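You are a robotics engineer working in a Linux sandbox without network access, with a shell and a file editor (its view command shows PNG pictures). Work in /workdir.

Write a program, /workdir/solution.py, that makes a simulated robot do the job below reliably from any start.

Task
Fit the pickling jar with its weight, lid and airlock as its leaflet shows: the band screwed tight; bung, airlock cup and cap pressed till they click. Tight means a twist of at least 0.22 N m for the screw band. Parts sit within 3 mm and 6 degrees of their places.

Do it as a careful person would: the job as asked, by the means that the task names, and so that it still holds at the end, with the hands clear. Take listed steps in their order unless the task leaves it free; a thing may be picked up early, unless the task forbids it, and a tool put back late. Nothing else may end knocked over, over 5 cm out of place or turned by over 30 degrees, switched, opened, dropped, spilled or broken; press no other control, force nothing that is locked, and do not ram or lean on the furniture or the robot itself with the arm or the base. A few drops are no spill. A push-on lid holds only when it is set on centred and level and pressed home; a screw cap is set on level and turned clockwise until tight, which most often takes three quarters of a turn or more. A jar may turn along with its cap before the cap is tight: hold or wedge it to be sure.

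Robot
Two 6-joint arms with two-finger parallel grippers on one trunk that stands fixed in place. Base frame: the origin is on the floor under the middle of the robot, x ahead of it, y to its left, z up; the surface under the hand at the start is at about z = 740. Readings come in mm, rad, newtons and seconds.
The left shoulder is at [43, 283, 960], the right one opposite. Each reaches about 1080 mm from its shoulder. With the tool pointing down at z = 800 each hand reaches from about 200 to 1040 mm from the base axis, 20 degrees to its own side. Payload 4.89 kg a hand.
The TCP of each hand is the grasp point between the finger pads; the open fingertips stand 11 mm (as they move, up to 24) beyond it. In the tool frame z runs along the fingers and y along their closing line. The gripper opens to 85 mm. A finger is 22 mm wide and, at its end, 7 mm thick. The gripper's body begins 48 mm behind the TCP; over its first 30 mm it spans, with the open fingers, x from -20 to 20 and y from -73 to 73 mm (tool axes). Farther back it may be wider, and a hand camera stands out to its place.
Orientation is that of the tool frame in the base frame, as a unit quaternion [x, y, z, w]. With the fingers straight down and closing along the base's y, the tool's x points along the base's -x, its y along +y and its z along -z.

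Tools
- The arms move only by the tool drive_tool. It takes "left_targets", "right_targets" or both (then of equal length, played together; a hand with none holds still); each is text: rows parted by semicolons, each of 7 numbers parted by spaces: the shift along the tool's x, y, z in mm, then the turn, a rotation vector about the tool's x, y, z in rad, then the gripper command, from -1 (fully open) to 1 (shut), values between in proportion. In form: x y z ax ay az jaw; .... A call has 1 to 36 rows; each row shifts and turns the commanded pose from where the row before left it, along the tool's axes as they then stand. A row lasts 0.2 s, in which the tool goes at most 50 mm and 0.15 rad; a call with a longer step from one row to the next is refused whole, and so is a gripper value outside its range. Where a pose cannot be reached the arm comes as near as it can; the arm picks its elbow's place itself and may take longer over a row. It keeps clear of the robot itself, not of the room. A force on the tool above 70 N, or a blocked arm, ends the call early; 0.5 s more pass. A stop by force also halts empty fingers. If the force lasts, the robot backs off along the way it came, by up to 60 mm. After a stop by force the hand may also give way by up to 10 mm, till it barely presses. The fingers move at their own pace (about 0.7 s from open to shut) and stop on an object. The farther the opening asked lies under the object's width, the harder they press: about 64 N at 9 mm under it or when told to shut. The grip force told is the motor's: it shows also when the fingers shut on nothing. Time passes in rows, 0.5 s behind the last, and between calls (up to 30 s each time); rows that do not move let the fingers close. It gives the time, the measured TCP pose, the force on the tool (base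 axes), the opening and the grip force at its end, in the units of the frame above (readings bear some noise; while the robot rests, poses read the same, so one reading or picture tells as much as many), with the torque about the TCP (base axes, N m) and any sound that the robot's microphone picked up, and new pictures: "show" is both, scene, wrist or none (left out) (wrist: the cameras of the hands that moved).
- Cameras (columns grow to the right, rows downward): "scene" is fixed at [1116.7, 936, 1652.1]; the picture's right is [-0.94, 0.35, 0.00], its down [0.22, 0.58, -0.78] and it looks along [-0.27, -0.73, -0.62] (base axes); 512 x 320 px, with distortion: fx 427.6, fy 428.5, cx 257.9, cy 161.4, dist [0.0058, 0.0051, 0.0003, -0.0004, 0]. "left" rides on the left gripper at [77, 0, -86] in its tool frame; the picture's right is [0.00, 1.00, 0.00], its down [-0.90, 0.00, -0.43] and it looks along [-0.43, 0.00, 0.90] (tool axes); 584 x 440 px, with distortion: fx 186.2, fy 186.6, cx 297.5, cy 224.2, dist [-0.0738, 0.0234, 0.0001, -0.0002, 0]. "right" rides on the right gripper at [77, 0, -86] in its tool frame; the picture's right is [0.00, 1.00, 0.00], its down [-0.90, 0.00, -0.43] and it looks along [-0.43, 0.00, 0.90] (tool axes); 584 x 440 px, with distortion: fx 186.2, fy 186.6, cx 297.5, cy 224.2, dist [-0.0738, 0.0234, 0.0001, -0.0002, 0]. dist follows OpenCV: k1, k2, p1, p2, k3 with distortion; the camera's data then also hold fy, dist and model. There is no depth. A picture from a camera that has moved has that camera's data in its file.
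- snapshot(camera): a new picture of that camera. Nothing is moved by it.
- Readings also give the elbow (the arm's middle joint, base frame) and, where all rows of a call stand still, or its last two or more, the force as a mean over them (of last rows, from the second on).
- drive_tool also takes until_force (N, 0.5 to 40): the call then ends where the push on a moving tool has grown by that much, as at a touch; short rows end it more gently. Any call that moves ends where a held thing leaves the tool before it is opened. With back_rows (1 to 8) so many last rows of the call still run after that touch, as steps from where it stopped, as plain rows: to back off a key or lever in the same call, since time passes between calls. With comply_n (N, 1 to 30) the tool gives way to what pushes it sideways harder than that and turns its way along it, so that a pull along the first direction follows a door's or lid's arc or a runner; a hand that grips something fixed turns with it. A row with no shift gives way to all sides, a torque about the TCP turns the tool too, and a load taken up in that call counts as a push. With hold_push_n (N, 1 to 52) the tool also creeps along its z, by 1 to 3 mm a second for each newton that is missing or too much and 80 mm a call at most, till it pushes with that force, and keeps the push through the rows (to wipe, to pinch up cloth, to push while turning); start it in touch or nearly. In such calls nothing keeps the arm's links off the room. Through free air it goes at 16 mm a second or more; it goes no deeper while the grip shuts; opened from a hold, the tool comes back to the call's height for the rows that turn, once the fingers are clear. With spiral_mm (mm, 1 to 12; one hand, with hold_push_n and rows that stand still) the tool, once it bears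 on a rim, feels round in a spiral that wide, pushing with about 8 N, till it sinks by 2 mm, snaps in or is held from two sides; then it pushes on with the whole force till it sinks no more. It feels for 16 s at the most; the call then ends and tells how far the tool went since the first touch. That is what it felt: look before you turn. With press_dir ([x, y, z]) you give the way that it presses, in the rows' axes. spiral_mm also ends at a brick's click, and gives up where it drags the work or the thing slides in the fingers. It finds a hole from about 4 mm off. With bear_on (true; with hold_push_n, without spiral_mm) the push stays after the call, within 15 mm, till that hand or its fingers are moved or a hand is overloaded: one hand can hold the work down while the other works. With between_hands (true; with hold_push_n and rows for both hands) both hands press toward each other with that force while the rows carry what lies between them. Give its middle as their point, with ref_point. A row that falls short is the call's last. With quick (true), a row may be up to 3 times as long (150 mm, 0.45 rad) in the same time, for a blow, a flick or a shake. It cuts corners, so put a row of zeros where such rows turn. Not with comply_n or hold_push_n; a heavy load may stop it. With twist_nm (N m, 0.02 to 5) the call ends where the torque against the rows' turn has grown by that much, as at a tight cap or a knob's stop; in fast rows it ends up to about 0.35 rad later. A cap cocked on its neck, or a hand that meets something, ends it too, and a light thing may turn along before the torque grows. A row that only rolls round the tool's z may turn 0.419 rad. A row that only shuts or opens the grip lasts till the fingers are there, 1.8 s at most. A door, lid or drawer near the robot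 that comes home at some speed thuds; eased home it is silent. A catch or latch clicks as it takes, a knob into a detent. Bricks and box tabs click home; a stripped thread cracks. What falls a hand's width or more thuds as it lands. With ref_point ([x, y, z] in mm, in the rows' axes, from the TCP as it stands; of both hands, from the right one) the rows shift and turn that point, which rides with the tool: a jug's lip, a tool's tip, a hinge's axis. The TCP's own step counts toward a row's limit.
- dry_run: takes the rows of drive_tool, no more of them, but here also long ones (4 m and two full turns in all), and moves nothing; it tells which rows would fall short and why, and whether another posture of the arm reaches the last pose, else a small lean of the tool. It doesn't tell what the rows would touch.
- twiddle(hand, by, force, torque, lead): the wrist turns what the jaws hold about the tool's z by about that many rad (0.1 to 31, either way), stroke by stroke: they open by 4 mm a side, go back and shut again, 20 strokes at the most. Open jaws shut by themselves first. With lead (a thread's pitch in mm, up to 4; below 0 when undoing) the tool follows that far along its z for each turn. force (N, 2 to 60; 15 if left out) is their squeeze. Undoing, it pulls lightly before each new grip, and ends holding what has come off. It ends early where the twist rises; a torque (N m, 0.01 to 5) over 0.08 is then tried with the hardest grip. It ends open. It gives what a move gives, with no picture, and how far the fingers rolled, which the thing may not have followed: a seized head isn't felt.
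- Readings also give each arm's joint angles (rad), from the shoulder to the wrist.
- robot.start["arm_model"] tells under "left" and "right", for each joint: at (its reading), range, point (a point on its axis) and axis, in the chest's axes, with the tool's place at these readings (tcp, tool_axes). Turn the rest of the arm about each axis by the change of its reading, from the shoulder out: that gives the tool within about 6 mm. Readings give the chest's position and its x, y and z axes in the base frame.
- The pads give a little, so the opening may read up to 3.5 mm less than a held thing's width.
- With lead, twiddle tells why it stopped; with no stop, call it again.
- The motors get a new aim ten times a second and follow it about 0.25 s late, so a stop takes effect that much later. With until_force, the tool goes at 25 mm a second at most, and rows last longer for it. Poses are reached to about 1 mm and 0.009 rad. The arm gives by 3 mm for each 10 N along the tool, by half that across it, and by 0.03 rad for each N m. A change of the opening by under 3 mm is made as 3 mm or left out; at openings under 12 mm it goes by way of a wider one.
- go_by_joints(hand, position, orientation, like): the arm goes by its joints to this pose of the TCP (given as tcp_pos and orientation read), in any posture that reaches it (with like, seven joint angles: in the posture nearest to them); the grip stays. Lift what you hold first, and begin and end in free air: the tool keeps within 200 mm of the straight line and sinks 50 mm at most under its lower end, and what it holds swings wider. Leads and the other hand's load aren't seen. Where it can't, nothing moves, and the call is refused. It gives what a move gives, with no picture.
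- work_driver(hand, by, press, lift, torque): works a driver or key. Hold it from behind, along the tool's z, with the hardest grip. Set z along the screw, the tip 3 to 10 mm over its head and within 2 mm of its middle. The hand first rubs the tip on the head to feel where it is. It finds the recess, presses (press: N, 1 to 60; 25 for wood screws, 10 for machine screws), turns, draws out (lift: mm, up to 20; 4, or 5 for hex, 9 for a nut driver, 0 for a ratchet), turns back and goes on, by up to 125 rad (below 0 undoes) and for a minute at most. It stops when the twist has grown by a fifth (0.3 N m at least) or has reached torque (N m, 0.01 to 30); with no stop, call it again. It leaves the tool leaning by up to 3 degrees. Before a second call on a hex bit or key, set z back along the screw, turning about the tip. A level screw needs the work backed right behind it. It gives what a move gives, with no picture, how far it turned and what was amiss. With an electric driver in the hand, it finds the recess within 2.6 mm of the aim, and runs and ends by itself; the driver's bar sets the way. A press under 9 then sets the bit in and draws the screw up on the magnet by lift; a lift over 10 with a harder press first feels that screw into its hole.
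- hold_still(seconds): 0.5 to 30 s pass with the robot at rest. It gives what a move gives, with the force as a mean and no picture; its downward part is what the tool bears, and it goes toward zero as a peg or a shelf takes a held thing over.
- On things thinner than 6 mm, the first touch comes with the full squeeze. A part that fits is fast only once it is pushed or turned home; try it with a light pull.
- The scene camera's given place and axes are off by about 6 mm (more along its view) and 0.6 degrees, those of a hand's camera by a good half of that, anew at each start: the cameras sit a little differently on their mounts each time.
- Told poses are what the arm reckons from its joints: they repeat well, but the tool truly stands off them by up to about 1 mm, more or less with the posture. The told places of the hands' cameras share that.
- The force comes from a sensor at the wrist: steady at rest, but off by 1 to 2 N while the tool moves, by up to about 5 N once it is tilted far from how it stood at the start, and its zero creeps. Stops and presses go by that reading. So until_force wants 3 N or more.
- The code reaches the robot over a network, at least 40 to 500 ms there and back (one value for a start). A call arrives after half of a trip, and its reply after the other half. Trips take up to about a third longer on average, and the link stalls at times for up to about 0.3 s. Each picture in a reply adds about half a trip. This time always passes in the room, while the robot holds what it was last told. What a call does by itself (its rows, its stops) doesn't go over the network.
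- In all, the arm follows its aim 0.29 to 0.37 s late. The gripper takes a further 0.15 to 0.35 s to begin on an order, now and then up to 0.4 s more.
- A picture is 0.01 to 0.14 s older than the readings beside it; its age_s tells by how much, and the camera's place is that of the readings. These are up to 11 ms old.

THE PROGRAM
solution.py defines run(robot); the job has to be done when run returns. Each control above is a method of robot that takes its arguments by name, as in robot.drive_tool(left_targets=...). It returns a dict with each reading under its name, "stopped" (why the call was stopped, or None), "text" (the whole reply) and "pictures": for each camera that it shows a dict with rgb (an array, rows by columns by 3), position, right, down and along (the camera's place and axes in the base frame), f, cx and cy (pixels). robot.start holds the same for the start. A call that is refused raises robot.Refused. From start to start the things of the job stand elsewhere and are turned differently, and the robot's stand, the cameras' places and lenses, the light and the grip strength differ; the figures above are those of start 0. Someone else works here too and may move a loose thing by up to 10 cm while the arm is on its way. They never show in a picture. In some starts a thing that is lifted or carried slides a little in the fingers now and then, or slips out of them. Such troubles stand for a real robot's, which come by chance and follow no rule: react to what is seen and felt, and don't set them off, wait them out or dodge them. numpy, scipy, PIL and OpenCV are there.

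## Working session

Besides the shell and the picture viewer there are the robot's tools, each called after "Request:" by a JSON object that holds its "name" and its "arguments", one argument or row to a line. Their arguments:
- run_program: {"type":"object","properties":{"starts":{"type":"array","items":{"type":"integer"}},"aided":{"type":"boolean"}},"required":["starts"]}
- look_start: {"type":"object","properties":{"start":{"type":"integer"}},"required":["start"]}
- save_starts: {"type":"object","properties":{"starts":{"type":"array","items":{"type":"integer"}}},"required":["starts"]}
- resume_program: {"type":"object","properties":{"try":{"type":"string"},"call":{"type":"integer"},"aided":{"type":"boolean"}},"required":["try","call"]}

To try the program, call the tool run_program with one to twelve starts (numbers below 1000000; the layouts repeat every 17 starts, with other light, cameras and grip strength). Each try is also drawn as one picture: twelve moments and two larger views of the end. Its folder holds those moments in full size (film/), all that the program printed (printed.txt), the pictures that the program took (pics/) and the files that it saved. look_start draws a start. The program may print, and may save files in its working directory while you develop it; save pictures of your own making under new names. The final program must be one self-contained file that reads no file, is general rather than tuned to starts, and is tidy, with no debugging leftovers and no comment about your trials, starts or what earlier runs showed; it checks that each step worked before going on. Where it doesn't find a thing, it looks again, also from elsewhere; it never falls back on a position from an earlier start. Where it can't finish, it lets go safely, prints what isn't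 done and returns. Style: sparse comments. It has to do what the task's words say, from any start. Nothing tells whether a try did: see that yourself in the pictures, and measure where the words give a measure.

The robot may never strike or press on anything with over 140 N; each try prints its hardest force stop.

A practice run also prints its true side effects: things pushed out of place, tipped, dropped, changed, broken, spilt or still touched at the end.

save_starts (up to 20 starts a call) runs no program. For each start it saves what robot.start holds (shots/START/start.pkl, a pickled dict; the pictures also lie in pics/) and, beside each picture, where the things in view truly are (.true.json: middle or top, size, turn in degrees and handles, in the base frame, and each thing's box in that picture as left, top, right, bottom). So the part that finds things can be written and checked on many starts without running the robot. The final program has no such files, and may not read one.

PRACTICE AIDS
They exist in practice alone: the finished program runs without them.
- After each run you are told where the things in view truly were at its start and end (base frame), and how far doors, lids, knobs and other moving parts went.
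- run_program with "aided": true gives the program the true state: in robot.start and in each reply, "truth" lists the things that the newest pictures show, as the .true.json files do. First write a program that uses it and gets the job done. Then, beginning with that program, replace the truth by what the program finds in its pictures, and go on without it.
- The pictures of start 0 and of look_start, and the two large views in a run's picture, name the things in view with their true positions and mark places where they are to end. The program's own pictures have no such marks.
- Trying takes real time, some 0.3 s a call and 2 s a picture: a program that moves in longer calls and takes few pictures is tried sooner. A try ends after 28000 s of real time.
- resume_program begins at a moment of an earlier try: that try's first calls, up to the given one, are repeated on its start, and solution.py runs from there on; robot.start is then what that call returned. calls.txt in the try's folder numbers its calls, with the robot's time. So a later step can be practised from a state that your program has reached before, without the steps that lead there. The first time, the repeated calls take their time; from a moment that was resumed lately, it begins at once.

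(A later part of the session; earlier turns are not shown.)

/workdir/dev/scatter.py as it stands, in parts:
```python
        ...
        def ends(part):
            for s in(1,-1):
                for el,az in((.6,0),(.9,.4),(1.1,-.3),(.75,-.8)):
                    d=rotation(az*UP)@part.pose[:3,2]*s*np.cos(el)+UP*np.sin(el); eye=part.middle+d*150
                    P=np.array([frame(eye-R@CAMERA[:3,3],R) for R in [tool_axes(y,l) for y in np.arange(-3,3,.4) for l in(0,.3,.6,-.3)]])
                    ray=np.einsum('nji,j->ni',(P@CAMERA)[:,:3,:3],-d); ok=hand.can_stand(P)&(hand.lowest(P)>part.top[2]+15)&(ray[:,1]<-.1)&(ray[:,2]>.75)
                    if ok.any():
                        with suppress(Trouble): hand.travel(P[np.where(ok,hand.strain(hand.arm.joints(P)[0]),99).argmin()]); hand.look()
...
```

```bash
cd /workdir; cmp solution.py dev/v5_solution.py && cmp solution.py runs/036_start729/solution.py && echo same; grep -n "#" solution.py; grep -n "open(\|pickle\b\|truth\|print(" solution.py; awk 'length>120' solution.py | wc -l; head -16 solution.py; python3 - <<'E'
import cv2,glob,numpy as np
ims=[]
for d in sorted(glob.glob('/workdir/runs/036_*')):
    f=sorted(glob.glob(d+'/film/*'))[-1]; im=cv2.imread(f); h,w=im.shape[:2]
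    c=cv2.resize(im[0:int(h*.85),int(w*.2):int(w*.85)],(400,327),interpolation=cv2.INTER_CUBIC); cv2.putText(c,d[-3:],(5,22),0,.7,(0,255,255),2); ims.append(c)
print(f,h,w)
ims.append(np.zeros_like(ims[0]))
cv2.imwrite('/workdir/v/ends.png',np.vstack([np.hstack(ims[i:i+4]) for i in range(0,12,4)]))
E
```

```text
same
103:    slack: float = 11  # how much wider they open
122:    colour: tuple  # as in View.colours, the brightness relative to the wood's
123:    outline: list  # half a section, anticlockwise, as (radius, height)
124:    seat: float = TABLE  # height of the foot when fitted
125:    entry: float = TABLE  # height of the foot where it first meets the part below
126:    entered: float = TABLE  # a foot lower than this has found its way in
128:    foot_grip: Grip = None  # for turning it over
130:    deep: bool = False  # its mouth, at the foot, looks dark
131:    least: float = 0.42  # the agreement with close views at which it counts as seen
133:    lifted: bool = False  # it may since have fallen, any way up
147:        self.centre = np.average(heights, weights=radii) / 4 - self.BORDER  # the height of the centre of mass
620:    TRAY = 100  # half its width
1259:            return 0  # it hardly shows against some backgrounds, so touch has to tell
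1391:            self.click_home(hand)  # standing loose, it tips easily
1434:        if hand.pose[2, 3] < pose[2, 3] - 10:  # past the cup's rim
1498:        for roll in (np.pi / 2 - 2.75, -2.75):  # holds at right angles centre the band; off centre it rocks the jar
360:    def open(self):
1566:                print(f"Trying again: {trouble}.")
1578:        print("The jar is fitted.")
1581:        print(f"Stopped: {trouble}. Not fitted: {missing}.")
0
"""Fits the pickling jar: follower, weight, lid, band, bung, airlock cup, bell and cap.

Lengths are in mm and angles in rad; places are in the base frame unless a name says otherwise.
"""
from contextlib import suppress
from dataclasses import dataclass
from functools import cache, cached_property, lru_cache
from itertools import combinations, pairwise

import cv2
import numpy as np
from numpy.linalg import inv, norm
from scipy import ndimage, optimize
from scipy.spatial import ConvexHull, cKDTree
from scipy.spatial.distance import cdist
from scipy.spatial.transform import Rotation
/workdir/runs/036_start729/film/11_706s.png 400 640
```

View /workdir/v/ends.png

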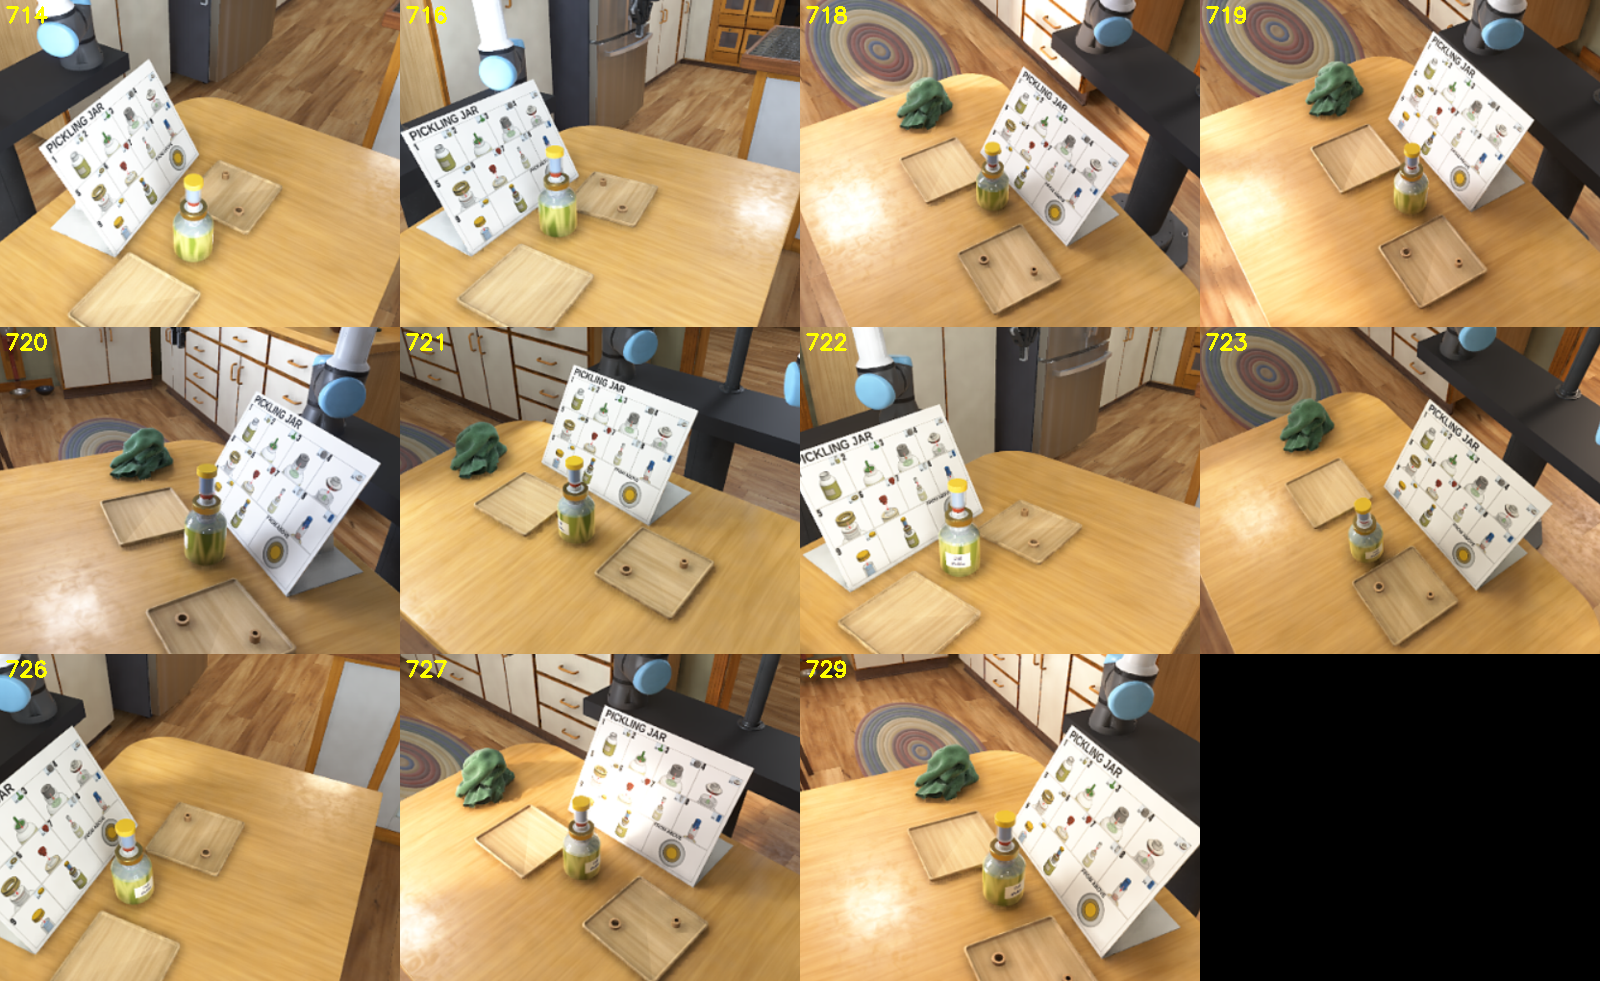

